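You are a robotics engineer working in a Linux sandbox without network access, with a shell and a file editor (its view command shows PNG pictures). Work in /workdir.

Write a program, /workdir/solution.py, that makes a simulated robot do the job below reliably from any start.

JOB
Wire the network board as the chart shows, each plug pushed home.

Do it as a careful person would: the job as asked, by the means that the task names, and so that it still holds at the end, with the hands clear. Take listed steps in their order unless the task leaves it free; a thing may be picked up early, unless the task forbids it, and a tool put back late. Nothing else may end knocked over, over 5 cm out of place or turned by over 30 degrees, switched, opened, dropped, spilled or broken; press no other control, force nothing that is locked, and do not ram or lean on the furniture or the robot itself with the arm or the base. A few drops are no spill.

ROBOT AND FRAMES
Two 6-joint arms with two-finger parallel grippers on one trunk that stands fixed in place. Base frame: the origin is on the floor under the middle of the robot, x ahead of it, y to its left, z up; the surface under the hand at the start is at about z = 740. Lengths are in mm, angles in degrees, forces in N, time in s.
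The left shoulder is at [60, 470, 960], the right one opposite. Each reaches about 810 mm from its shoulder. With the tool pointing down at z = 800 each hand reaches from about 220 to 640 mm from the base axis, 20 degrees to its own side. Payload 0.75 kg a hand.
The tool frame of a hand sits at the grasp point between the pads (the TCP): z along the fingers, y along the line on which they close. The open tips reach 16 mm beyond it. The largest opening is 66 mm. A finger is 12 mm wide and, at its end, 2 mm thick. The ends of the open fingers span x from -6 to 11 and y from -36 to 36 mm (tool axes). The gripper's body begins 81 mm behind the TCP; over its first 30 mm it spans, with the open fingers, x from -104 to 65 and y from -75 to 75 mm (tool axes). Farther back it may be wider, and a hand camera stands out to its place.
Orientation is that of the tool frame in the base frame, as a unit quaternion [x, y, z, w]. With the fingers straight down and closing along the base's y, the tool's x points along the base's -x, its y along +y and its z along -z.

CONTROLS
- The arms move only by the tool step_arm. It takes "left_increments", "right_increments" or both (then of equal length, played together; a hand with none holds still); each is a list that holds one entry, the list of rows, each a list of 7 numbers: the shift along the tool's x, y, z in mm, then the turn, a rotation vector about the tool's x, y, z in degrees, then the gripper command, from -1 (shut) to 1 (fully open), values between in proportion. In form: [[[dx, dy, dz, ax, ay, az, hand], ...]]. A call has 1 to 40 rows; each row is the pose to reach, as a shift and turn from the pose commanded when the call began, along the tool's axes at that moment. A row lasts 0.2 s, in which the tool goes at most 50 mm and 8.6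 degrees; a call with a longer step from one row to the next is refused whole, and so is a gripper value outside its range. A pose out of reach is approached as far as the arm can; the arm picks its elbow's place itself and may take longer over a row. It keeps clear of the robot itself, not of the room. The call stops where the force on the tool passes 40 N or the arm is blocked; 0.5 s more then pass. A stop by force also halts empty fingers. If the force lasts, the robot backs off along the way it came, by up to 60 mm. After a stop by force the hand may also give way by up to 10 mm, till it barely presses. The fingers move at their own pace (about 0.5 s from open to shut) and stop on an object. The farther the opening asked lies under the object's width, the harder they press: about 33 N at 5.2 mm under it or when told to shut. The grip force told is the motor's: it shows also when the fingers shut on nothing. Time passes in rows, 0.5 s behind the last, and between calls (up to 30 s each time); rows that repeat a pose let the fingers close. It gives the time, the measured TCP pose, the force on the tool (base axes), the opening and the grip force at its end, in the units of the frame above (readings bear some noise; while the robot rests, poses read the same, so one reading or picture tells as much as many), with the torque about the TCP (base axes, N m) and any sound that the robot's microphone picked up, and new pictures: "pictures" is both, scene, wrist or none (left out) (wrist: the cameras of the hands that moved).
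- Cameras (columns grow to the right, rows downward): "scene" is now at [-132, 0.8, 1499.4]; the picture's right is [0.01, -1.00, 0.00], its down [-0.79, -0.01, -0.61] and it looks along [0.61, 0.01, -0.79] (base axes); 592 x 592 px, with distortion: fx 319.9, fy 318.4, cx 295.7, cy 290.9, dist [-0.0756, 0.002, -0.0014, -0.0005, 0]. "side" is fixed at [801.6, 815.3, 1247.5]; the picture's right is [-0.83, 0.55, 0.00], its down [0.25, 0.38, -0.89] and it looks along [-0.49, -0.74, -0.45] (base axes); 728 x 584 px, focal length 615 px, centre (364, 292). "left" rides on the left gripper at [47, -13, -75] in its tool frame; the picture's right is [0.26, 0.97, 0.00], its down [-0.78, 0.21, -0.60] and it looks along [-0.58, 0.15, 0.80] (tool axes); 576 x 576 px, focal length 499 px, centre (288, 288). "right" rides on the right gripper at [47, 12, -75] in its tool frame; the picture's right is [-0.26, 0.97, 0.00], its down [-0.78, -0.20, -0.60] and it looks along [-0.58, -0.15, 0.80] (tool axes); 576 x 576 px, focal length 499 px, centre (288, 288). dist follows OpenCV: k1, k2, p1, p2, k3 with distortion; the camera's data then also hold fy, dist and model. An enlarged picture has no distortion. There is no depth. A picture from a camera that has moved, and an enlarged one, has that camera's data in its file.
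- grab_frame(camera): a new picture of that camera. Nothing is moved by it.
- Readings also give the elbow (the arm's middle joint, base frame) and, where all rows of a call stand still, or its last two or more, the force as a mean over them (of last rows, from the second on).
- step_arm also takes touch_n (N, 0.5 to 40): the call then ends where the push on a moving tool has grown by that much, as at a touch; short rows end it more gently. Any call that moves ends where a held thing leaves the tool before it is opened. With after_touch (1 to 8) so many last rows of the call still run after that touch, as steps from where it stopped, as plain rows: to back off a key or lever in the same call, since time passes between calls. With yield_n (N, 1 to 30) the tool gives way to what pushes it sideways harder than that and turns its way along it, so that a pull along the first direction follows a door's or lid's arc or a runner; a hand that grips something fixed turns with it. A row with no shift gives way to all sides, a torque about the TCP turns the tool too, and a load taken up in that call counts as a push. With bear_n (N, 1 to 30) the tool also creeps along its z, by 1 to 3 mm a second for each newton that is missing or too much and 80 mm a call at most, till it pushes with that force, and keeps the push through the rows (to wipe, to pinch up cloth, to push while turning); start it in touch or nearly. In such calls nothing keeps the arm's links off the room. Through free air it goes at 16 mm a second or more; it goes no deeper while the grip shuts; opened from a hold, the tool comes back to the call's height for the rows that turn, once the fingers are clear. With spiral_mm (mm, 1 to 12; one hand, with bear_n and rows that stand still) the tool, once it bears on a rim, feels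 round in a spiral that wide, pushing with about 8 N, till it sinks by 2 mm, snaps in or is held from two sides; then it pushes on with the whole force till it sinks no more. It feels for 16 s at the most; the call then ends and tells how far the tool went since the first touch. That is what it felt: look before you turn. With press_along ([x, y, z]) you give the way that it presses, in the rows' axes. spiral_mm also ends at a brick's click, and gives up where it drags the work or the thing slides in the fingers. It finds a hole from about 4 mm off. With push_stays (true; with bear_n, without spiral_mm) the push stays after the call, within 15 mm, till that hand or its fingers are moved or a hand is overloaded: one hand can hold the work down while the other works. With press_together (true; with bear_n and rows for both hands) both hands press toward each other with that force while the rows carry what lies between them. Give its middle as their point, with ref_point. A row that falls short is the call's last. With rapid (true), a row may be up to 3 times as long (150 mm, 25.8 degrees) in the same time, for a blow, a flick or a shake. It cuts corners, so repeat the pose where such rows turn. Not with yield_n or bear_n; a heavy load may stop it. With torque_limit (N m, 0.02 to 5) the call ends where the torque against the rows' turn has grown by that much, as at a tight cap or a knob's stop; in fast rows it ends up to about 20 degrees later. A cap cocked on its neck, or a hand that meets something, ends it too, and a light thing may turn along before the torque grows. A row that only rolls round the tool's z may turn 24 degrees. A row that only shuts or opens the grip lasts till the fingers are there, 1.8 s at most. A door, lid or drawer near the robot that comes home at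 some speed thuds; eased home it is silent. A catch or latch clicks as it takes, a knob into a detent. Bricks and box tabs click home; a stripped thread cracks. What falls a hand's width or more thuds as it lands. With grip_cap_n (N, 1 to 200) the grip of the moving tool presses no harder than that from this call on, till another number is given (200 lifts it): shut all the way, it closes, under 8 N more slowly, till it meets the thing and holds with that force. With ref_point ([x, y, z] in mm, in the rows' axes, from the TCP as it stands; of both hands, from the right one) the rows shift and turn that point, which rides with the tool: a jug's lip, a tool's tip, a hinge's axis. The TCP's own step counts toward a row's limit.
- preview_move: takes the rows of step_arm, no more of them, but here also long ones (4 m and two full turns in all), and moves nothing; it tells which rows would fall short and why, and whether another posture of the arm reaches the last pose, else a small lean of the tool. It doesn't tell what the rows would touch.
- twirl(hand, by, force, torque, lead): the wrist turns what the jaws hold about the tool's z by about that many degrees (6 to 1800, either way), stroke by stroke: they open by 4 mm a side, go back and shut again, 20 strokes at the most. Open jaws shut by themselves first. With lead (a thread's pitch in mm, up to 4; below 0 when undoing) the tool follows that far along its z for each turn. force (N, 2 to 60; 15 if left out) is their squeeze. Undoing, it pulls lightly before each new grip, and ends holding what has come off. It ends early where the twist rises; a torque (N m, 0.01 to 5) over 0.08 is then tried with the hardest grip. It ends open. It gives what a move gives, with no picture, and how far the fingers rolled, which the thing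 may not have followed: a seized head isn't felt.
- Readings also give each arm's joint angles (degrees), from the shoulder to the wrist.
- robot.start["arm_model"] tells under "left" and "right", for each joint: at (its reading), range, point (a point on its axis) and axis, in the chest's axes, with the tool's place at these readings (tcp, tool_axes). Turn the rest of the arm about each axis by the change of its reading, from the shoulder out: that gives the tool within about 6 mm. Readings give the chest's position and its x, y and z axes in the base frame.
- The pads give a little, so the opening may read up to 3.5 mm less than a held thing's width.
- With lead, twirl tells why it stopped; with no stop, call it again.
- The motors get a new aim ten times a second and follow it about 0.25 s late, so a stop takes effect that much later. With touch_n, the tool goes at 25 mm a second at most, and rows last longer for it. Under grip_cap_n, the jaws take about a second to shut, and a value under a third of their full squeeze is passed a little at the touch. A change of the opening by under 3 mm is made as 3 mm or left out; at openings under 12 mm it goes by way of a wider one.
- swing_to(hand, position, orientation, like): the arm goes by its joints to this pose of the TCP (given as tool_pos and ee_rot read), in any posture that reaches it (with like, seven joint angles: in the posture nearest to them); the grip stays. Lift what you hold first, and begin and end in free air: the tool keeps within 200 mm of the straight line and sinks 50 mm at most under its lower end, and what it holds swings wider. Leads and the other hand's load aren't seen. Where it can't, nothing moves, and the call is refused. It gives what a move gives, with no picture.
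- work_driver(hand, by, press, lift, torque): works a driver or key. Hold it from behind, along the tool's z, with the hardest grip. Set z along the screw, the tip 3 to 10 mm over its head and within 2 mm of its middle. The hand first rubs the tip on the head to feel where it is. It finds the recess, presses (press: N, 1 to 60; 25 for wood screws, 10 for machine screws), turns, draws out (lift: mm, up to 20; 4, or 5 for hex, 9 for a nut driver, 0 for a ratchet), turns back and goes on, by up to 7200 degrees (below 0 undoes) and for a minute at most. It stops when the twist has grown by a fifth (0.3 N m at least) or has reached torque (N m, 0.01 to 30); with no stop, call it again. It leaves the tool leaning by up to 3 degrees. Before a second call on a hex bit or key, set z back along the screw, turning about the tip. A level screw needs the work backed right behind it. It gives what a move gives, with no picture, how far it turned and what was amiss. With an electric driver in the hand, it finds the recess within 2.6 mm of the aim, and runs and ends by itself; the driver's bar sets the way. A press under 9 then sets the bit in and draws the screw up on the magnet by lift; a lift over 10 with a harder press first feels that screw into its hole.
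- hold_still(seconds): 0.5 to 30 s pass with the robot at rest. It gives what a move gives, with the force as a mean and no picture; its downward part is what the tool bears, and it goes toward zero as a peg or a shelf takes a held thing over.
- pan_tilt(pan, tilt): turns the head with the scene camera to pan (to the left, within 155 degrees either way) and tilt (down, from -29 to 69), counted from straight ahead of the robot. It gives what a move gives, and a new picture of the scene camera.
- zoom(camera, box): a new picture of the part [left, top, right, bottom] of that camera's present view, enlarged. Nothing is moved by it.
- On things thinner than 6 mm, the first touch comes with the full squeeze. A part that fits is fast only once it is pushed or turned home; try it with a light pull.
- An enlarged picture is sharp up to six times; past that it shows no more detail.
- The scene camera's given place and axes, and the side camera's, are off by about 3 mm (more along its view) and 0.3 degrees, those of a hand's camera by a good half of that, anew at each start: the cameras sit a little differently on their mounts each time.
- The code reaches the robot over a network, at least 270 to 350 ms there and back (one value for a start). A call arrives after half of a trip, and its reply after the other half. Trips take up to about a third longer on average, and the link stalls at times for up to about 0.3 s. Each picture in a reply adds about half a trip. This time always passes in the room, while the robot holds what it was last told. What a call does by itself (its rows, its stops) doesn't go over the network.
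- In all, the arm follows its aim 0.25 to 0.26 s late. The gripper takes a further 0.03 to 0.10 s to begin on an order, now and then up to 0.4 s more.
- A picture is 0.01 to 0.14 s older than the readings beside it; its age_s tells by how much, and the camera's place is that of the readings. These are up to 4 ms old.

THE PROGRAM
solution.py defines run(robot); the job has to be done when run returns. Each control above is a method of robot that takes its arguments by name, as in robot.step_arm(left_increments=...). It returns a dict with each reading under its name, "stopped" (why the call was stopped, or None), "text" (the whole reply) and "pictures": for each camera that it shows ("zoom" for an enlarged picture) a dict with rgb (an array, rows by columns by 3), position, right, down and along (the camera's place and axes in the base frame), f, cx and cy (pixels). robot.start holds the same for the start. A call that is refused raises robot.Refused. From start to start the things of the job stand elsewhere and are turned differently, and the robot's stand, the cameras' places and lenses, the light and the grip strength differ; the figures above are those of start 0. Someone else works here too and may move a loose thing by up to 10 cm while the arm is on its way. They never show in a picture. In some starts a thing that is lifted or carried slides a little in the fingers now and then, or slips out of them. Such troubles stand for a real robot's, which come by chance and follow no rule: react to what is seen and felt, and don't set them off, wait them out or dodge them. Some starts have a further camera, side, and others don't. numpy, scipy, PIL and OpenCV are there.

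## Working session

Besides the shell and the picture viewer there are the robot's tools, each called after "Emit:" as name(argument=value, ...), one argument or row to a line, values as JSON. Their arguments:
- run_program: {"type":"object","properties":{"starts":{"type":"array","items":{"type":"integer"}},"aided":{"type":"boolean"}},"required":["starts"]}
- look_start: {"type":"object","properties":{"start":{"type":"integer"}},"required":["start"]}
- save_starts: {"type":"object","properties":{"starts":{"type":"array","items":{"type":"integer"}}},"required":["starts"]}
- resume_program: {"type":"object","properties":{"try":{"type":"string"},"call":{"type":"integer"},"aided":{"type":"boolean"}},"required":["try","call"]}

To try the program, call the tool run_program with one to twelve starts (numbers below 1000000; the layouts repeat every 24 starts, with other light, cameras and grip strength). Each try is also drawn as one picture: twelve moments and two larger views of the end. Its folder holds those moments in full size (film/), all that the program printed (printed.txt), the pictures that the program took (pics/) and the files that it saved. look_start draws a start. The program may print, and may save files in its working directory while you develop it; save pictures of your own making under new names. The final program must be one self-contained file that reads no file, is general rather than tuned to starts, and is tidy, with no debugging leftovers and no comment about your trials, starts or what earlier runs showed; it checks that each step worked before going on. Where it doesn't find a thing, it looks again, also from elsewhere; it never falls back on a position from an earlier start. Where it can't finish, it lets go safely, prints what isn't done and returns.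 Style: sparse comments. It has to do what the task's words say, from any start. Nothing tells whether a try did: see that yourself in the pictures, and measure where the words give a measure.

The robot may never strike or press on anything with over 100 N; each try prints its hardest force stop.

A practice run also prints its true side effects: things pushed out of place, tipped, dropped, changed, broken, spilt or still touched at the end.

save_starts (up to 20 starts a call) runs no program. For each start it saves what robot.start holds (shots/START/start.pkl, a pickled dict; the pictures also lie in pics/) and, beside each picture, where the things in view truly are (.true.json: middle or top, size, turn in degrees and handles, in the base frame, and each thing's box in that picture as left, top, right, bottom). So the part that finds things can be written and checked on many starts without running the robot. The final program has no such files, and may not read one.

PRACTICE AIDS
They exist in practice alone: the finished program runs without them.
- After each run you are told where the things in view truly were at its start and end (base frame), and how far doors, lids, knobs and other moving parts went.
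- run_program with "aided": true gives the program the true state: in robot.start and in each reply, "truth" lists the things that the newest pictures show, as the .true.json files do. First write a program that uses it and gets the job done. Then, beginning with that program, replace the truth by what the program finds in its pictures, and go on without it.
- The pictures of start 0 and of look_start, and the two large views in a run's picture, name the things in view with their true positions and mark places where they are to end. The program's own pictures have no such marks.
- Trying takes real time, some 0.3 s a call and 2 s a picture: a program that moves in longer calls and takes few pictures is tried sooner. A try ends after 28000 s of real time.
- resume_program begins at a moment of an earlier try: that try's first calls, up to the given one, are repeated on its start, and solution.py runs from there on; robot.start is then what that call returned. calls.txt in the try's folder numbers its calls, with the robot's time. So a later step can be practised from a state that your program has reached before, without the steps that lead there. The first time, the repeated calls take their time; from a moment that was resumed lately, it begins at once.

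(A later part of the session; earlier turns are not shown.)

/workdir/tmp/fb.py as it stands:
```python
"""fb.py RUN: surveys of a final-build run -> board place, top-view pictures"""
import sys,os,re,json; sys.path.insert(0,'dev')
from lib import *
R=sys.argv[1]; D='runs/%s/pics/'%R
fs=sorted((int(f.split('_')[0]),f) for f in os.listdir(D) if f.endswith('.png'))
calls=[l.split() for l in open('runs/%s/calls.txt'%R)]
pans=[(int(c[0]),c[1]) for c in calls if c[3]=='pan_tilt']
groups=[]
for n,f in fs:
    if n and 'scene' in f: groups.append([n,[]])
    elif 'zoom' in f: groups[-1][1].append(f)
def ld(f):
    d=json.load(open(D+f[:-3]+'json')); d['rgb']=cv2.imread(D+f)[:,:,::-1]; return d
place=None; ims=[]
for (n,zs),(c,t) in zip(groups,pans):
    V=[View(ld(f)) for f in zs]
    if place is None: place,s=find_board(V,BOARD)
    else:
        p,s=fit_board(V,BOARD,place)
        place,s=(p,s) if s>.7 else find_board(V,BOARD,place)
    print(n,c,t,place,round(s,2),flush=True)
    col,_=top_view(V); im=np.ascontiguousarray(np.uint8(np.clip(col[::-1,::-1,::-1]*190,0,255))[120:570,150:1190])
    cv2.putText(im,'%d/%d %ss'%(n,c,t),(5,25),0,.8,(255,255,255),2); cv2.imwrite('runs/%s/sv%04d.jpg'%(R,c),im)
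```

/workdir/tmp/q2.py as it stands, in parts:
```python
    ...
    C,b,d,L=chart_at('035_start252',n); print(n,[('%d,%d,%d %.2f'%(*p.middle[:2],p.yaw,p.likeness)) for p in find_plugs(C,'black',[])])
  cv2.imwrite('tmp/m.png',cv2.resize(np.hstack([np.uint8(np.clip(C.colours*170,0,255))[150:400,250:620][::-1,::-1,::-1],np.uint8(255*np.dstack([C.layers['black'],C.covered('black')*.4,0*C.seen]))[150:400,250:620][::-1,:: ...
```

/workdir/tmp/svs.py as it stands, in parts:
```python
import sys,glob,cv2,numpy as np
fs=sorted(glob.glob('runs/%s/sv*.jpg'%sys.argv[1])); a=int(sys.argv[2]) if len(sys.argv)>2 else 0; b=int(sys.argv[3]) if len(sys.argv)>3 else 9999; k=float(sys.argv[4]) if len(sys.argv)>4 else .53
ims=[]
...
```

Emit:
run_program(
  starts=[264,265,267,268,271,274,275,276,279,281,282,286],
)

```text
start 264: the program ran to its end; ended at 2227 s after 1115 calls; force stops 0; side effects: none; picture: runs/043_start264/film.png
truly, at the start (base frame, mm): network board middle [573.0, 51.0, 815.0], turned -91.0 degrees; blue network lead middle [466.0, 281.0, 751.0]; network plug middle [435.0, 409.0, 747.0], turned 36.0 degrees; network plug middle [475.0, 414.0, 747.0], turned 30.0 degrees; yellow network lead middle [318.0, 265.0, 753.0]; network plug middle [348.0, 394.0, 747.0], turned 10.0 degrees; network plug middle [386.0, 380.0, 747.0], turned 1.0 degrees; green network lead middle [291.0, 258.0, 746.0]; network plug middle [242.0, 380.0, 748.0], turned 46.0 degrees; network plug middle [281.0, 391.0, 747.0], turned 49.0 degrees; black power lead middle [337.0, -278.0, 743.0]; power plug middle [323.0, -148.0, 745.0], turned 0.0 degrees; power plug middle [363.0, -148.0, 745.0], turned 0.0 degrees; black power lead middle [227.0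, -236.0, 742.0]; power plug middle [229.0, -105.0, 745.0], turned -7.0 degrees; power plug middle [269.0, -110.0, 745.0], turned -7.0 degrees
truly, at the end (base frame, mm): network board middle [573.0, 51.0, 815.0], turned -91.0 degrees; blue network lead middle [393.0, 234.0, 755.0]; network plug middle [496.0, 301.0, 774.0], turned -88.0 degrees; network plug middle [495.0, 229.0, 774.0], turned 88.0 degrees; yellow network lead middle [383.0, 18.0, 753.0]; network plug middle [492.0, -120.0, 774.0], turned 90.0 degrees; network plug middle [495.0, 146.0, 774.0], turned 92.0 degrees; green network lead middle [461.0, -82.0, 772.0]; network plug middle [494.0, 104.0, 774.0], turned 92.0 degrees; network plug middle [491.0, -237.0, 774.0], turned 91.0 degrees; black power lead middle [371.0, 87.0, 755.0]; power plug middle [493.0, 188.0, 774.0], turned -88.0 degrees; power plug middle [492.0, -8.0, 774.0], turned -89.0 degrees; black power lead middle [390.0, 191.0, 757.0]; power plug middle [494.0, 345.0, 774.0], turned -90.0 degrees; power plug middle [492.0, 34.0, 774.0], turned -88.0 degrees
trying again: the plug does not lie as it was seen
12 of 12 plugs are home

start 265: the program ran to its end; ended at 3032 s after 1419 calls; force stops 0; side effects: none; picture: runs/043_start265/film.png
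truly, at the start (base frame, mm): network board middle [591.0, 61.0, 815.0], turned -91.0 degrees; blue network lead middle [404.0, 162.0, 745.0]; network plug middle [411.0, 292.0, 748.0], turned -99.0 degrees; network plug middle [435.0, 291.0, 747.0], turned 13.0 degrees; yellow network lead middle [372.0, 247.0, 749.0]; network plug middle [344.0, 377.0, 747.0], turned 34.0 degrees; network plug middle [383.0, 381.0, 747.0], turned -17.0 degrees; green network lead middle [330.0, 207.0, 754.0]; network plug middle [244.0, 309.0, 748.0], turned 117.0 degrees; network plug middle [278.0, 329.0, 747.0], turned 47.0 degrees; black power lead middle [337.0, -278.0, 743.0]; power plug middle [323.0, -148.0, 745.0], turned 0.0 degrees; power plug middle [363.0, -148.0, 745.0], turned 0.0 degrees; black power lead middle [258.0, -232.0, 743.0]; power plug middle [234.0, -104.0, 745.0], turned 4.0 degrees; power plug middle [274.0, -101.0, 745.0], turned 5.0 degrees
truly, at the end (base frame, mm): network board middle [592.0, 61.0, 815.0], turned -91.0 degrees; blue network lead middle [491.0, 203.0, 762.0]; network plug middle [517.0, 312.0, 774.0], turned -90.0 degrees; network plug middle [516.0, 239.0, 774.0], turned 90.0 degrees; yellow network lead middle [464.0, 44.0, 770.0]; network plug middle [514.0, 159.0, 774.0], turned 86.0 degrees; network plug middle [508.0, -108.0, 774.0], turned -94.0 degrees; green network lead middle [477.0, -65.0, 772.0]; network plug middle [512.0, 115.0, 774.0], turned 91.0 degrees; network plug middle [505.0, -225.0, 774.0], turned 87.0 degrees; black power lead middle [389.0, 99.0, 754.0]; power plug middle [514.0, 199.0, 774.0], turned -93.0 degrees; power plug middle [508.0, 3.0, 774.0], turned -85.0 degrees; black power lead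 middle [410.0, 200.0, 758.0]; power plug middle [517.0, 356.0, 774.0], turned -90.0 degrees; power plug middle [510.0, 45.0, 774.0], turned 86.0 degrees
trying again: the cable offers no free place to grip
trying again: the cable offers no free place to grip
trying again: the cable offers no free place to grip
trying again: the cable offers no free place to grip
trying again: the cable offers no free place to grip
trying again: the cable offers no free place to grip
trying again: the cable offers no free place to grip
trying again: the cable offers no free place to grip
trying again: the lead has caught on something
trying again: the plug does not lie as it was seen
trying again: the fingers missed the cable
trying again: the fingers missed the cable
trying again: the cable offers no free place to grip
12 of 12 plugs are home

start 267: the program ran to its end; ended at 2549 s after 1257 calls; force stops 0; side effects: none; picture: runs/043_start267/film.png
truly, at the start (base frame, mm): network board middle [576.0, 62.0, 815.0], turned -87.0 degrees; blue network lead middle [429.0, 270.0, 751.0]; network plug middle [417.0, 402.0, 747.0], turned 28.0 degrees; network plug middle [457.0, 401.0, 747.0], turned 23.0 degrees; yellow network lead middle [311.0, 151.0, 746.0]; network plug middle [326.0, 283.0, 747.0], turned -42.0 degrees; network plug middle [364.0, 274.0, 747.0], turned 4.0 degrees; green network lead middle [261.0, 199.0, 749.0]; network plug middle [243.0, 330.0, 748.0], turned 31.0 degrees; network plug middle [283.0, 331.0, 747.0], turned 24.0 degrees; black power lead middle [345.0, -278.0, 744.0]; power plug middle [324.0, -148.0, 745.0], turned 1.0 degrees; power plug middle [364.0, -148.0, 745.0], turned 1.0 degrees; black power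 lead middle [318.0, -334.0, 743.0]; power plug middle [249.0, -223.0, 745.0], turned 25.0 degrees; power plug middle [286.0, -206.0, 745.0], turned 25.0 degrees
truly, at the end (base frame, mm): network board middle [580.0, 62.0, 815.0], turned -88.0 degrees; blue network lead middle [365.0, 264.0, 761.0]; network plug middle [491.0, 309.0, 774.0], turned -87.0 degrees; network plug middle [494.0, 237.0, 774.0], turned 91.0 degrees; yellow network lead middle [410.0, 18.0, 762.0]; network plug middle [507.0, -112.0, 774.0], turned -89.0 degrees; network plug middle [497.0, 154.0, 774.0], turned 94.0 degrees; green network lead middle [455.0, -75.0, 774.0]; network plug middle [499.0, 112.0, 774.0], turned 94.0 degrees; network plug middle [511.0, -229.0, 774.0], turned -90.0 degrees; black power lead middle [388.0, 124.0, 757.0]; power plug middle [494.0, 195.0, 774.0], turned -86.0 degrees; power plug middle [501.0, 0.0, 774.0], turned 83.0 degrees; black power lead middle [436.0, 180.0, 776.0]; power plug middle [487.0, 352.0, 774.0], turned -91.0 degrees; power plug middle [500.0, 42.0, 774.0], turned -89.0 degrees
trying again: the other hand missed the plug's nose
12 of 12 plugs are home

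start 268: the program ran to its end; ended at 2317 s after 1115 calls; force stops 0; side effects: none; picture: runs/043_start268/film.png
truly, at the start (base frame, mm): network board middle [584.0, -21.0, 815.0], turned -92.0 degrees; blue network lead middle [412.0, 175.0, 745.0]; network plug middle [392.0, 306.0, 747.0], turned -13.0 degrees; network plug middle [432.0, 306.0, 747.0], turned 22.0 degrees; yellow network lead middle [364.0, 257.0, 753.0]; network plug middle [333.0, 386.0, 747.0], turned 38.0 degrees; network plug middle [372.0, 391.0, 747.0], turned 17.0 degrees; green network lead middle [289.0, 228.0, 751.0]; network plug middle [246.0, 353.0, 748.0], turned 41.0 degrees; network plug middle [285.0, 361.0, 747.0], turned 33.0 degrees; black power lead middle [347.0, -276.0, 743.0]; power plug middle [324.0, -148.0, 745.0], turned 4.0 degrees; power plug middle [364.0, -145.0, 745.0], turned 4.0 degrees; black power lead middle [263.0, -236.0, 743.0]; power plug middle [245.0, -107.0, 745.0], turned 2.0 degrees; power plug middle [285.0, -106.0, 745.0], turned 2.0 degrees
truly, at the end (base frame, mm): network board middle [584.0, -21.0, 815.0], turned -92.0 degrees; blue network lead middle [387.0, 181.0, 755.0]; network plug middle [514.0, 231.0, 774.0], turned -91.0 degrees; network plug middle [511.0, 158.0, 774.0], turned 88.0 degrees; yellow network lead middle [395.0, -68.0, 758.0]; network plug middle [499.0, -190.0, 774.0], turned 86.0 degrees; network plug middle [508.0, 76.0, 774.0], turned 90.0 degrees; green network lead middle [440.0, -147.0, 761.0]; network plug middle [507.0, 34.0, 774.0], turned 90.0 degrees; network plug middle [495.0, -308.0, 774.0], turned 89.0 degrees; black power lead middle [384.0, 34.0, 758.0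]; power plug middle [508.0, 117.0, 774.0], turned -90.0 degrees; black power lead middle [405.0, 119.0, 762.0]; power plug middle [514.0, 274.0, 774.0], turned -91.0 degrees; power plug middle [503.0, -36.0, 774.0], turned -93.0 degrees; black power lead middle [379.0, -200.0, 754.0]
trying again: the fingers do not hold the plug's body
12 of 12 plugs are home

start 271: the program ran to its end; ended at 2756 s after 1258 calls; force stops 1, the hardest at 40 N; side effects: none; picture: runs/043_start271/film.png
truly, at the start (base frame, mm): network board middle [580.0, -76.0, 815.0], turned -89.0 degrees; blue network lead middle [400.0, 241.0, 745.0]; network plug middle [404.0, 374.0, 747.0], turned -15.0 degrees; network plug middle [443.0, 367.0, 747.0], turned 9.0 degrees; yellow network lead middle [393.0, 120.0, 750.0]; network plug middle [331.0, 237.0, 748.0], turned 50.0 degrees; network plug middle [367.0, 251.0, 748.0], turned 21.0 degrees; green network lead middle [232.0, 184.0, 751.0]; network plug middle [252.0, 315.0, 747.0], turned 14.0 degrees; network plug middle [290.0, 304.0, 747.0], turned 7.0 degrees; black power lead middle [337.0, -328.0, 743.0]; power plug middle [323.0, -198.0, 745.0], turned 0.0 degrees; power plug middle [363.0, -198.0, 745.0], turned 0.0 degrees; black power lead middle [270.0, -224.0, 743.0]; power plug middle [233.0, -99.0, 745.0], turned 10.0 degrees; power plug middle [273.0, -92.0, 745.0], turned 10.0 degrees
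truly, at the end (base frame, mm): network board middle [573.0, -76.0, 815.0], turned -90.0 degrees; blue network lead middle [371.0, 128.0, 763.0]; network plug middle [496.0, 174.0, 774.0], turned -90.0 degrees; network plug middle [495.0, 102.0, 774.0], turned 90.0 degrees; yellow network lead middle [434.0, -148.0, 766.0]; network plug middle [492.0, -247.0, 774.0], turned 88.0 degrees; network plug middle [494.0, 19.0, 774.0], turned 92.0 degrees; green network lead middle [445.0, -218.0, 768.0]; network plug middle [491.0, -364.0, 774.0], turned -91.0 degrees; network plug middle [494.0, -23.0, 774.0], turned -88.0 degrees; black power lead middle [371.0, -38.0, 754.0]; power plug middle [493.0, 60.0, 774.0], turned -69.0 degrees; power plug middle [492.0, -135.0, 774.0], turned -90.0 degrees; black power lead middle [389.0, 62.0, 763.0]; power plug middle [494.0, 217.0, 774.0], turned -90.0 degrees; power plug middle [492.0, -93.0, 774.0], turned -91.0 degrees
trying again: the plug is not where it was seen
trying again: the plug is not where it was seen
trying again: the plug does not lie as it was seen
trying again: the plug does not lie as it was seen
trying again: the cable offers no free place to grip
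trying again: the plug is not where it was seen
trying again: the plug does not lie as it was seen
trying again: the cable offers no free place to grip
trying again: the plug does not lie as it was seen
trying again: the plug does not lie as it was seen
trying again: the plug is not where it was seen
trying again: the plug is not where it was seen
trying again: the cable offers no free place to grip
trying again: the plug is not where it was seen
trying again: the plug does not lie as it was seen
trying again: the lead has caught on something
trying again: stopped in row 1 (right hand): the force on the tool passed its limit at 40 N (the readings are from after the stop); the commanded pose is now the measured one
12 of 12 plugs are home

start 274: the program ran to its end; ended at 2458 s after 1225 calls; force stops 1, the hardest at 40 N; side effects: none; picture: runs/043_start274/film.png
truly, at the start (base frame, mm): network board middle [573.0, 53.0, 815.0], turned -95.0 degrees; blue network lead middle [448.0, 267.0, 751.0]; network plug middle [400.0, 389.0, 747.0], turned 44.0 degrees; network plug middle [438.0, 400.0, 747.0], turned 39.0 degrees; yellow network lead middle [349.0, 192.0, 750.0]; network plug middle [330.0, 324.0, 747.0], turned 28.0 degrees; network plug middle [370.0, 323.0, 747.0], turned 21.0 degrees; green network lead middle [247.0, 271.0, 751.0]; network plug middle [267.0, 402.0, 748.0], turned 14.0 degrees; network plug middle [305.0, 391.0, 747.0], turned 7.0 degrees; black power lead middle [333.0, -303.0, 744.0]; power plug middle [324.0, -173.0, 745.0], turned 0.0 degrees; power plug middle [363.0, -174.0, 745.0], turned -1.0 degrees; black power lead middle [337.0, -288.0, 743.0]; power plug middle [249.0, -192.0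, 745.0], turned 37.0 degrees; power plug middle [281.0, -168.0, 745.0], turned 36.0 degrees
truly, at the end (base frame, mm): network board middle [573.0, 53.0, 815.0], turned -95.0 degrees; blue network lead middle [386.0, 274.0, 759.0]; network plug middle [514.0, 309.0, 774.0], turned -93.0 degrees; network plug middle [508.0, 236.0, 774.0], turned 85.0 degrees; yellow network lead middle [439.0, -1.0, 774.0]; network plug middle [481.0, -111.0, 774.0], turned -96.0 degrees; network plug middle [501.0, 154.0, 774.0], turned 88.0 degrees; green network lead middle [436.0, -68.0, 761.0]; network plug middle [498.0, 112.0, 774.0], turned 88.0 degrees; network plug middle [471.0, -229.0, 774.0], turned 87.0 degrees; black power lead middle [398.0, 100.0, 758.0]; power plug middle [503.0, 195.0, 774.0], turned -93.0 degrees; power plug middle [488.0, 0.0, 774.0], turned -90.0 degrees; black power lead middle [407.0, 206.0, 775.0]; power plug middle [491.0, 42.0, 774.0], turned 87.0 degrees; power plug middle [514.0, 352.0, 774.0], turned -97.0 degrees
trying again: stopped in row 1 (left hand): the force on the tool passed its limit at 40 N (the readings are from after the stop); the commanded pose is now the measured one
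trying again: the lead has caught on something
12 of 12 plugs are home

start 275: the program ran to its end; ended at 2661 s after 1295 calls; force stops 0; side effects: none; picture: runs/043_start275/film.png
truly, at the start (base frame, mm): network board middle [575.0, -58.0, 815.0], turned -89.0 degrees; blue network lead middle [418.0, 209.0, 744.0]; network plug middle [452.0, 337.0, 747.0], turned -47.0 degrees; network plug middle [489.0, 322.0, 747.0], turned -3.0 degrees; yellow network lead middle [376.0, 212.0, 750.0]; network plug middle [349.0, 342.0, 747.0], turned 36.0 degrees; network plug middle [389.0, 345.0, 747.0], turned 10.0 degrees; green network lead middle [257.0, 209.0, 751.0]; network plug middle [246.0, 341.0, 747.0], turned 27.0 degrees; network plug middle [286.0, 339.0, 747.0], turned 20.0 degrees; black power lead middle [339.0, -327.0, 743.0]; power plug middle [324.0, -196.0, 745.0], turned 0.0 degrees; power plug middle [364.0, -196.0, 745.0], turned 0.0 degrees; black power lead middle [334.0, -344.0, 744.0]; power plug middle [251.0, -244.0, 745.0], turned 33.0 degrees; power plug middle [285.0, -222.0, 745.0], turned 33.0 degrees
truly, at the end (base frame, mm): network board middle [575.0, -58.0, 815.0], turned -89.0 degrees; blue network lead middle [363.0, 141.0, 769.0]; network plug middle [492.0, 118.0, 774.0], turned 91.0 degrees; network plug middle [491.0, 190.0, 774.0], turned 92.0 degrees; yellow network lead middle [385.0, -80.0, 758.0]; network plug middle [498.0, -231.0, 774.0], turned 89.0 degrees; network plug middle [494.0, 36.0, 774.0], turned 90.0 degrees; green network lead middle [415.0, -179.0, 768.0]; network plug middle [494.0, -7.0, 774.0], turned 93.0 degrees; network plug middle [501.0, -348.0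, 774.0], turned 89.0 degrees; black power lead middle [402.0, 99.0, 767.0]; power plug middle [491.0, 77.0, 774.0], turned -87.0 degrees; power plug middle [488.0, 233.0, 774.0], turned -87.0 degrees; black power lead middle [415.0, -30.0, 770.0]; power plug middle [494.0, -78.0, 774.0], turned -88.0 degrees; power plug middle [495.0, -119.0, 774.0], turned -83.0 degrees
trying again: the fingers do not hold the plug's body
trying again: the lead has caught on something
trying again: the lead has caught on something
trying again: the fingers missed the cable
12 of 12 plugs are home

start 276: the program ran to its end; ended at 3514 s after 1569 calls; force stops 0; side effects: none; picture: runs/043_start276/film.png
truly, at the start (base frame, mm): network board middle [522.0, -47.0, 815.0], turned -95.0 degrees; blue network lead middle [414.0, 222.0, 751.0]; network plug middle [395.0, 353.0, 747.0], turned 31.0 degrees; network plug middle [435.0, 354.0, 747.0], turned 27.0 degrees; yellow network lead middle [322.0, 222.0, 746.0]; network plug middle [286.0, 349.0, 747.0], turned 39.0 degrees; network plug middle [326.0, 355.0, 747.0], turned 25.0 degrees; green network lead middle [287.0, 166.0, 751.0]; network plug middle [206.0, 272.0, 748.0], turned 109.0 degrees; network plug middle [242.0, 290.0, 747.0], turned 40.0 degrees; black power lead middle [283.0, -328.0, 744.0]; power plug middle [267.0, -199.0, 745.0], turned 6.0 degrees; power plug middle [314.0, -198.0, 745.0], turned 1.0 degrees; black power lead middle [283.0, -242.0, 743.0]; power plug middle [197.0, -142.0, 745.0], turned 33.0 degrees; power plug middle [231.0, -120.0, 745.0], turned 34.0 degrees
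truly, at the end (base frame, mm): network board middle [522.0, -47.0, 815.0], turned -95.0 degrees; blue network lead middle [365.0, 151.0, 755.0]; network plug middle [463.0, 209.0, 774.0], turned -92.0 degrees; network plug middle [458.0, 137.0, 774.0], turned 83.0 degrees; yellow network lead middle [330.0, -64.0, 757.0]; network plug middle [428.0, -211.0, 774.0], turned 83.0 degrees; network plug middle [451.0, 54.0, 774.0], turned 87.0 degrees; green network lead middle [355.0, -152.0, 766.0]; network plug middle [447.0, 12.0, 774.0], turned 87.0 degrees; network plug middle [417.0, -327.0, 774.0], turned 83.0 degrees; black power lead middle [332.0, -24.0, 767.0]; power plug middle [453.0, 96.0, 773.0], turned -78.0 degrees; power plug middle [436.0, -99.0, 774.0], turned -93.0 degrees; black power lead middle [370.0, 106.0, 763.0]; power plug middle [466.0, 252.0, 774.0], turned -94.0 degrees; power plug middle [439.0, -57.0, 774.0], turned 84.0 degrees
trying again: a pose was out of reach
trying again: the lead has caught on something
trying again: the fingers missed the cable
trying again: the plug does not lie as it was seen
trying again: the plug does not lie as it was seen
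trying again: the cable offers no free place to grip
trying again: the plug does not lie as it was seen
trying again: the fingers missed the cable
trying again: the fingers missed the cable
trying again: the fingers missed the cable
trying again: the lead has caught on something
trying again: the lead has caught on something
trying again: the lead has caught on something
trying again: the lead has caught on something
trying again: the fingers missed the cable
trying again: the plug does not lie as it was seen
trying again: the fingers missed the cable
trying again: the plug does not lie as it was seen
trying again: the fingers missed the cable
12 of 12 plugs are home

start 279: the program ran to its end; ended at 2335 s after 1160 calls; force stops 1, the hardest at 49 N; side effects: none; picture: runs/043_start279/film.png
truly, at the start (base frame, mm): network board middle [584.0, -40.0, 815.0], turned -92.0 degrees; blue network lead middle [388.0, 254.0, 745.0]; network plug middle [412.0, 384.0, 747.0], turned -44.0 degrees; network plug middle [450.0, 372.0, 747.0], turned 2.0 degrees; yellow network lead middle [342.0, 271.0, 746.0]; network plug middle [327.0, 403.0, 747.0], turned -25.0 degrees; network plug middle [367.0, 402.0, 747.0], turned 4.0 degrees; green network lead middle [297.0, 246.0, 750.0]; network plug middle [245.0, 368.0, 747.0], turned 44.0 degrees; network plug middle [283.0, 379.0, 747.0], turned 36.0 degrees; black power lead middle [335.0, -276.0, 743.0]; power plug middle [324.0, -146.0, 745.0], turned -2.0 degrees; power plug middle [364.0, -147.0, 745.0], turned -1.0 degrees; black power lead middle [243.0, -360.0, 743.0]; power plug middle [264.0, -231.0, 745.0], turned -15.0 degrees; power plug middle [302.0, -242.0, 745.0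], turned -15.0 degrees
truly, at the end (base frame, mm): network board middle [584.0, -40.0, 815.0], turned -92.0 degrees; blue network lead middle [472.0, 148.0, 756.0]; network plug middle [514.0, 213.0, 774.0], turned 89.0 degrees; network plug middle [512.0, 140.0, 774.0], turned 90.0 degrees; yellow network lead middle [427.0, -38.0, 760.0]; network plug middle [498.0, -208.0, 774.0], turned 87.0 degrees; network plug middle [508.0, 59.0, 774.0], turned 85.0 degrees; green network lead middle [440.0, -152.0, 768.0]; network plug middle [506.0, 15.0, 774.0], turned 90.0 degrees; network plug middle [492.0, -325.0, 774.0], turned -95.0 degrees; black power lead middle [383.0, 4.0, 755.0]; power plug middle [508.0, 99.0, 775.0], turned -96.0 degrees; power plug middle [500.0, -96.0, 774.0], turned -90.0 degrees; black power lead middle [406.0, 101.0, 758.0]; power plug middle [514.0, 256.0, 774.0], turned -91.0 degrees; power plug middle [502.0, -55.0, 774.0], turned -93.0 degrees
trying again: stopped in row 1 (right hand): the force on the tool passed its limit at 49 N (the readings are from after the stop); the commanded pose is now the measured one
12 of 12 plugs are home

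start 281: the program ran to its end; ended at 2237 s after 1104 calls; force stops 0; side effects: none; picture: runs/043_start281/film.png
truly, at the start (base frame, mm): network board middle [584.0, -7.0, 815.0], turned -94.0 degrees; blue network lead middle [432.0, 281.0, 751.0]; network plug middle [447.0, 412.0, 747.0], turned 16.0 degrees; network plug middle [486.0, 403.0, 747.0], turned 11.0 degrees; yellow network lead middle [335.0, 272.0, 747.0]; network plug middle [340.0, 404.0, 748.0], turned 20.0 degrees; network plug middle [379.0, 397.0, 747.0], turned 8.0 degrees; green network lead middle [290.0, 270.0, 755.0]; network plug middle [258.0, 398.0, 747.0], turned 37.0 degrees; network plug middle [298.0, 403.0, 747.0], turned 15.0 degrees; black power lead middle [346.0, -278.0, 744.0]; power plug middle [324.0, -148.0, 745.0], turned 0.0 degrees; power plug middle [364.0, -148.0, 745.0], turned 1.0 degrees; black power lead middle [266.0, -237.0, 743.0]; power plug middle [253.0, -108.0, 745.0], turned 0.0 degrees; power plug middle [293.0, -107.0, 745.0], turned 0.0 degrees
truly, at the end (base frame, mm): network board middle [584.0, -7.0, 815.0], turned -94.0 degrees; blue network lead middle [392.0, 218.0, 760.0]; network plug middle [521.0, 247.0, 774.0], turned -92.0 degrees; network plug middle [516.0, 175.0, 774.0], turned 86.0 degrees; yellow network lead middle [389.0, -36.0, 756.0]; network plug middle [494.0, -173.0, 774.0], turned 86.0 degrees; network plug middle [510.0, 92.0, 774.0], turned 89.0 degrees; green network lead middle [434.0, -126.0, 764.0]; network plug middle [508.0, 51.0, 774.0], turned 89.0 degrees; network plug middle [487.0, -290.0, 774.0], turned 87.0 degrees; black power lead middle [383.0, 36.0, 756.0]; power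 plug middle [511.0, 134.0, 774.0], turned -89.0 degrees; power plug middle [500.0, -61.0, 774.0], turned -88.0 degrees; black power lead middle [408.0, 139.0, 763.0]; power plug middle [521.0, 291.0, 774.0], turned -94.0 degrees; power plug middle [502.0, -19.0, 774.0], turned -96.0 degrees
trying again: the lead has caught on something
trying again: the fingers missed the cable
12 of 12 plugs are home

start 282: the program ran to its end; ended at 2508 s after 1267 calls; force stops 0; side effects: none; picture: runs/043_start282/film.png
truly, at the start (base frame, mm): network board middle [587.0, 27.0, 815.0], turned -90.0 degrees; blue network lead middle [400.0, 294.0, 745.0]; network plug middle [435.0, 422.0, 747.0], turned -41.0 degrees; network plug middle [472.0, 405.0, 747.0], turned 1.0 degrees; yellow network lead middle [336.0, 247.0, 747.0]; network plug middle [329.0, 379.0, 748.0], turned 25.0 degrees; network plug middle [370.0, 376.0, 747.0], turned 13.0 degrees; green network lead middle [292.0, 242.0, 754.0]; network plug middle [250.0, 368.0, 747.0], turned 42.0 degrees; network plug middle [289.0, 375.0, 747.0], turned 22.0 degrees; black power lead middle [340.0, -278.0, 743.0]; power plug middle [324.0, -148.0, 745.0], turned 1.0 degrees; power plug middle [364.0, -148.0, 745.0], turned 1.0 degrees; black power lead middle [285.0, -252.0, 743.0]; power plug middle [249.0, -127.0, 745.0], turned 11.0 degrees; power plug middle [289.0, -119.0, 745.0], turned 12.0 degrees
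truly, at the end (base frame, mm): network board middle [588.0, 27.0, 815.0], turned -90.0 degrees; blue network lead middle [463.0, 203.0, 757.0]; network plug middle [507.0, 276.0, 774.0], turned 93.0 degrees; network plug middle [508.0, 204.0, 774.0], turned 92.0 degrees; yellow network lead middle [436.0, 38.0, 764.0]; network plug middle [509.0, -144.0, 774.0], turned 88.0 degrees; network plug middle [508.0, 122.0, 774.0], turned 92.0 degrees; green network lead middle [471.0, -104.0, 770.0]; network plug middle [508.0, 79.0, 774.0], turned 93.0 degrees; network plug middle [510.0, -262.0, 774.0], turned 90.0 degrees; black power lead middle [409.0, -68.0, 761.0]; power plug middle [507.0, -75.0, 774.0], turned -93.0 degrees; power plug middle [507.0, -33.0, 774.0], turned 73.0 degrees; black power lead middle [405.0, 157.0, 757.0]; power plug middle [505.0, 320.0, 774.0], turned -88.0 degrees; power plug middle [507.0, 9.0, 774.0], turned 90.0 degrees
trying again: the lead has caught on something
12 of 12 plugs are home

start 286: the program ran to its end; ended at 2270 s after 1104 calls; force stops 0; side effects: none; picture: runs/043_start286/film.png
truly, at the start (base frame, mm): network board middle [631.0, 67.0, 815.0], turned -92.0 degrees; blue network lead middle [462.0, 277.0, 744.0]; network plug middle [478.0, 409.0, 747.0], turned 10.0 degrees; network plug middle [517.0, 398.0, 747.0], turned 5.0 degrees; yellow network lead middle [379.0, 281.0, 749.0]; network plug middle [389.0, 414.0, 747.0], turned -19.0 degrees; network plug middle [428.0, 405.0, 747.0], turned 9.0 degrees; green network lead middle [371.0, 245.0, 756.0]; network plug middle [305.0, 359.0, 747.0], turned 50.0 degrees; network plug middle [342.0, 375.0, 748.0],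 turned 78.0 degrees; black power lead middle [387.0, -278.0, 743.0]; power plug middle [373.0, -148.0, 745.0], turned 0.0 degrees; power plug middle [413.0, -148.0, 745.0], turned 0.0 degrees; black power lead middle [358.0, -137.0, 743.0]; power plug middle [304.0, -18.0, 745.0], turned 19.0 degrees; power plug middle [342.0, -5.0, 745.0], turned 19.0 degrees
truly, at the end (base frame, mm): network board middle [631.0, 67.0, 815.0], turned -92.0 degrees; blue network lead middle [436.0, 272.0, 754.0]; network plug middle [562.0, 320.0, 774.0], turned -91.0 degrees; network plug middle [559.0, 247.0, 774.0], turned 87.0 degrees; yellow network lead middle [442.0, 23.0, 755.0]; network plug middle [545.0, -101.0, 774.0], turned 87.0 degrees; network plug middle [555.0, 165.0, 774.0], turned 90.0 degrees; green network lead middle [491.0, -56.0, 769.0]; network plug middle [554.0, 123.0, 774.0], turned 90.0 degrees; network plug middle [540.0, -219.0, 774.0], turned 89.0 degrees; black power lead middle [428.0, 114.0, 757.0]; power plug middle [555.0, 206.0, 774.0], turned -89.0 degrees; power plug middle [547.0, 11.0, 774.0], turned 85.0 degrees; black power lead middle [451.0, 210.0, 762.0]; power plug middle [562.0, 363.0, 774.0], turned -92.0 degrees; power plug middle [548.0, 53.0, 774.0], turned -92.0 degrees
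12 of 12 plugs are home
```

```bash
cd /workdir; (python tmp/fb.py 043_start275 > tmp/a.txt &  python tmp/fb.py 043_start282 > tmp/b.txt; wait); cut -d' ' -f2,3 tmp/a.txt | tr '\n' ';'; echo; cut -d' ' -f2,3 tmp/b.txt | tr '\n' ';'; cat > tmp/sm.py <<'P'
"""sm.py RUN first last [x0 x1 scale cols]"""
import sys,glob,cv2,numpy as np
R=sys.argv[1]; a,b=map(int,sys.argv[2:4]); x0,x1=map(int,sys.argv[4:6] or (0,1040)); k=float(sys.argv[6]) if len(sys.argv)>6 else .7; n=int(sys.argv[7]) if len(sys.argv)>7 else 2
ims=[]
for f in sorted(glob.glob('runs/%s/sv*.jpg'%R)):
    if a<=int(f[-8:-4])<=b:
        im=cv2.resize(cv2.imread(f)[:400,x0:x1],None,fx=k,fy=k,interpolation=cv2.INTER_AREA if k<1 else cv2.INTER_CUBIC); cv2.putText(im,f[-8:-4],(5,im.shape[0]-8),0,.7,(0,255,255),2); ims.append(im)
ims+=[ims[0]*0]*(-len(ims)%n)
cv2.imwrite('tmp/m.png',np.vstack([np.hstack(ims[i:i+n]) for i in range(0,len(ims),n)]))
P
python tmp/sm.py 043_start282 700 1300 300 1040 .7 3
```

```text
3 10.5;50 138.6;96 256.8;197 467.8;245 557.2;302 686.0;397 882.6;445 970.0;505 1103.1;600 1301.7;636 1373.0;727 1566.6;753 1620.5;800 1701.2;846 1781.6;901 1898.5;956 2019.1;1012 2129.5;1057 2206.5;1062 2214.9;1104 2306.0;1117 2338.2;1177 2430.6;1227 2540.9;1289 2658.4;
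3 8.6;50 137.6;97 255.0;195 457.0;292 655.7;343 745.7;444 945.8;488 1029.0;547 1162.2;655 1373.6;749 1564.5;806 1682.5;873 1783.1;906 1845.9;983 1955.8;1035 2067.0;1092 2182.5;1143 2263.1;1196 2379.0;1262 2505.8;
```

View /workdir/tmp/m.png

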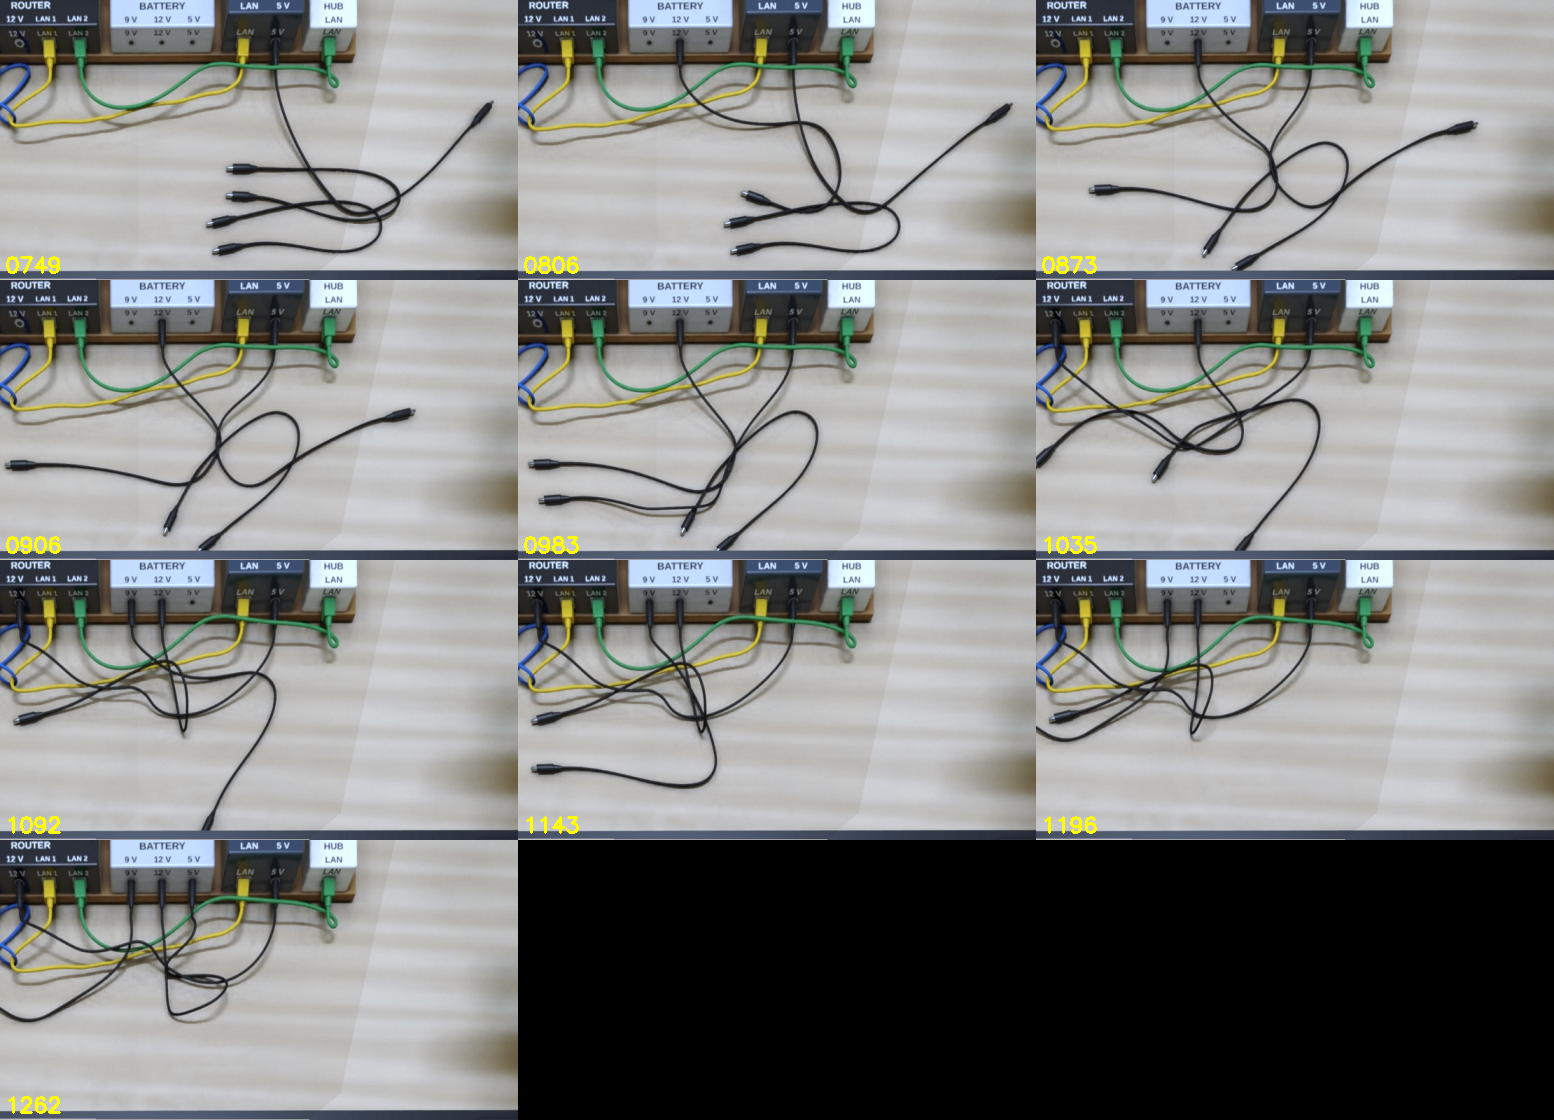

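```bash
cd /workdir && python tmp/sm.py 043_start275 750 1300 130 1040 .57 3
```

```text
(no output)
```

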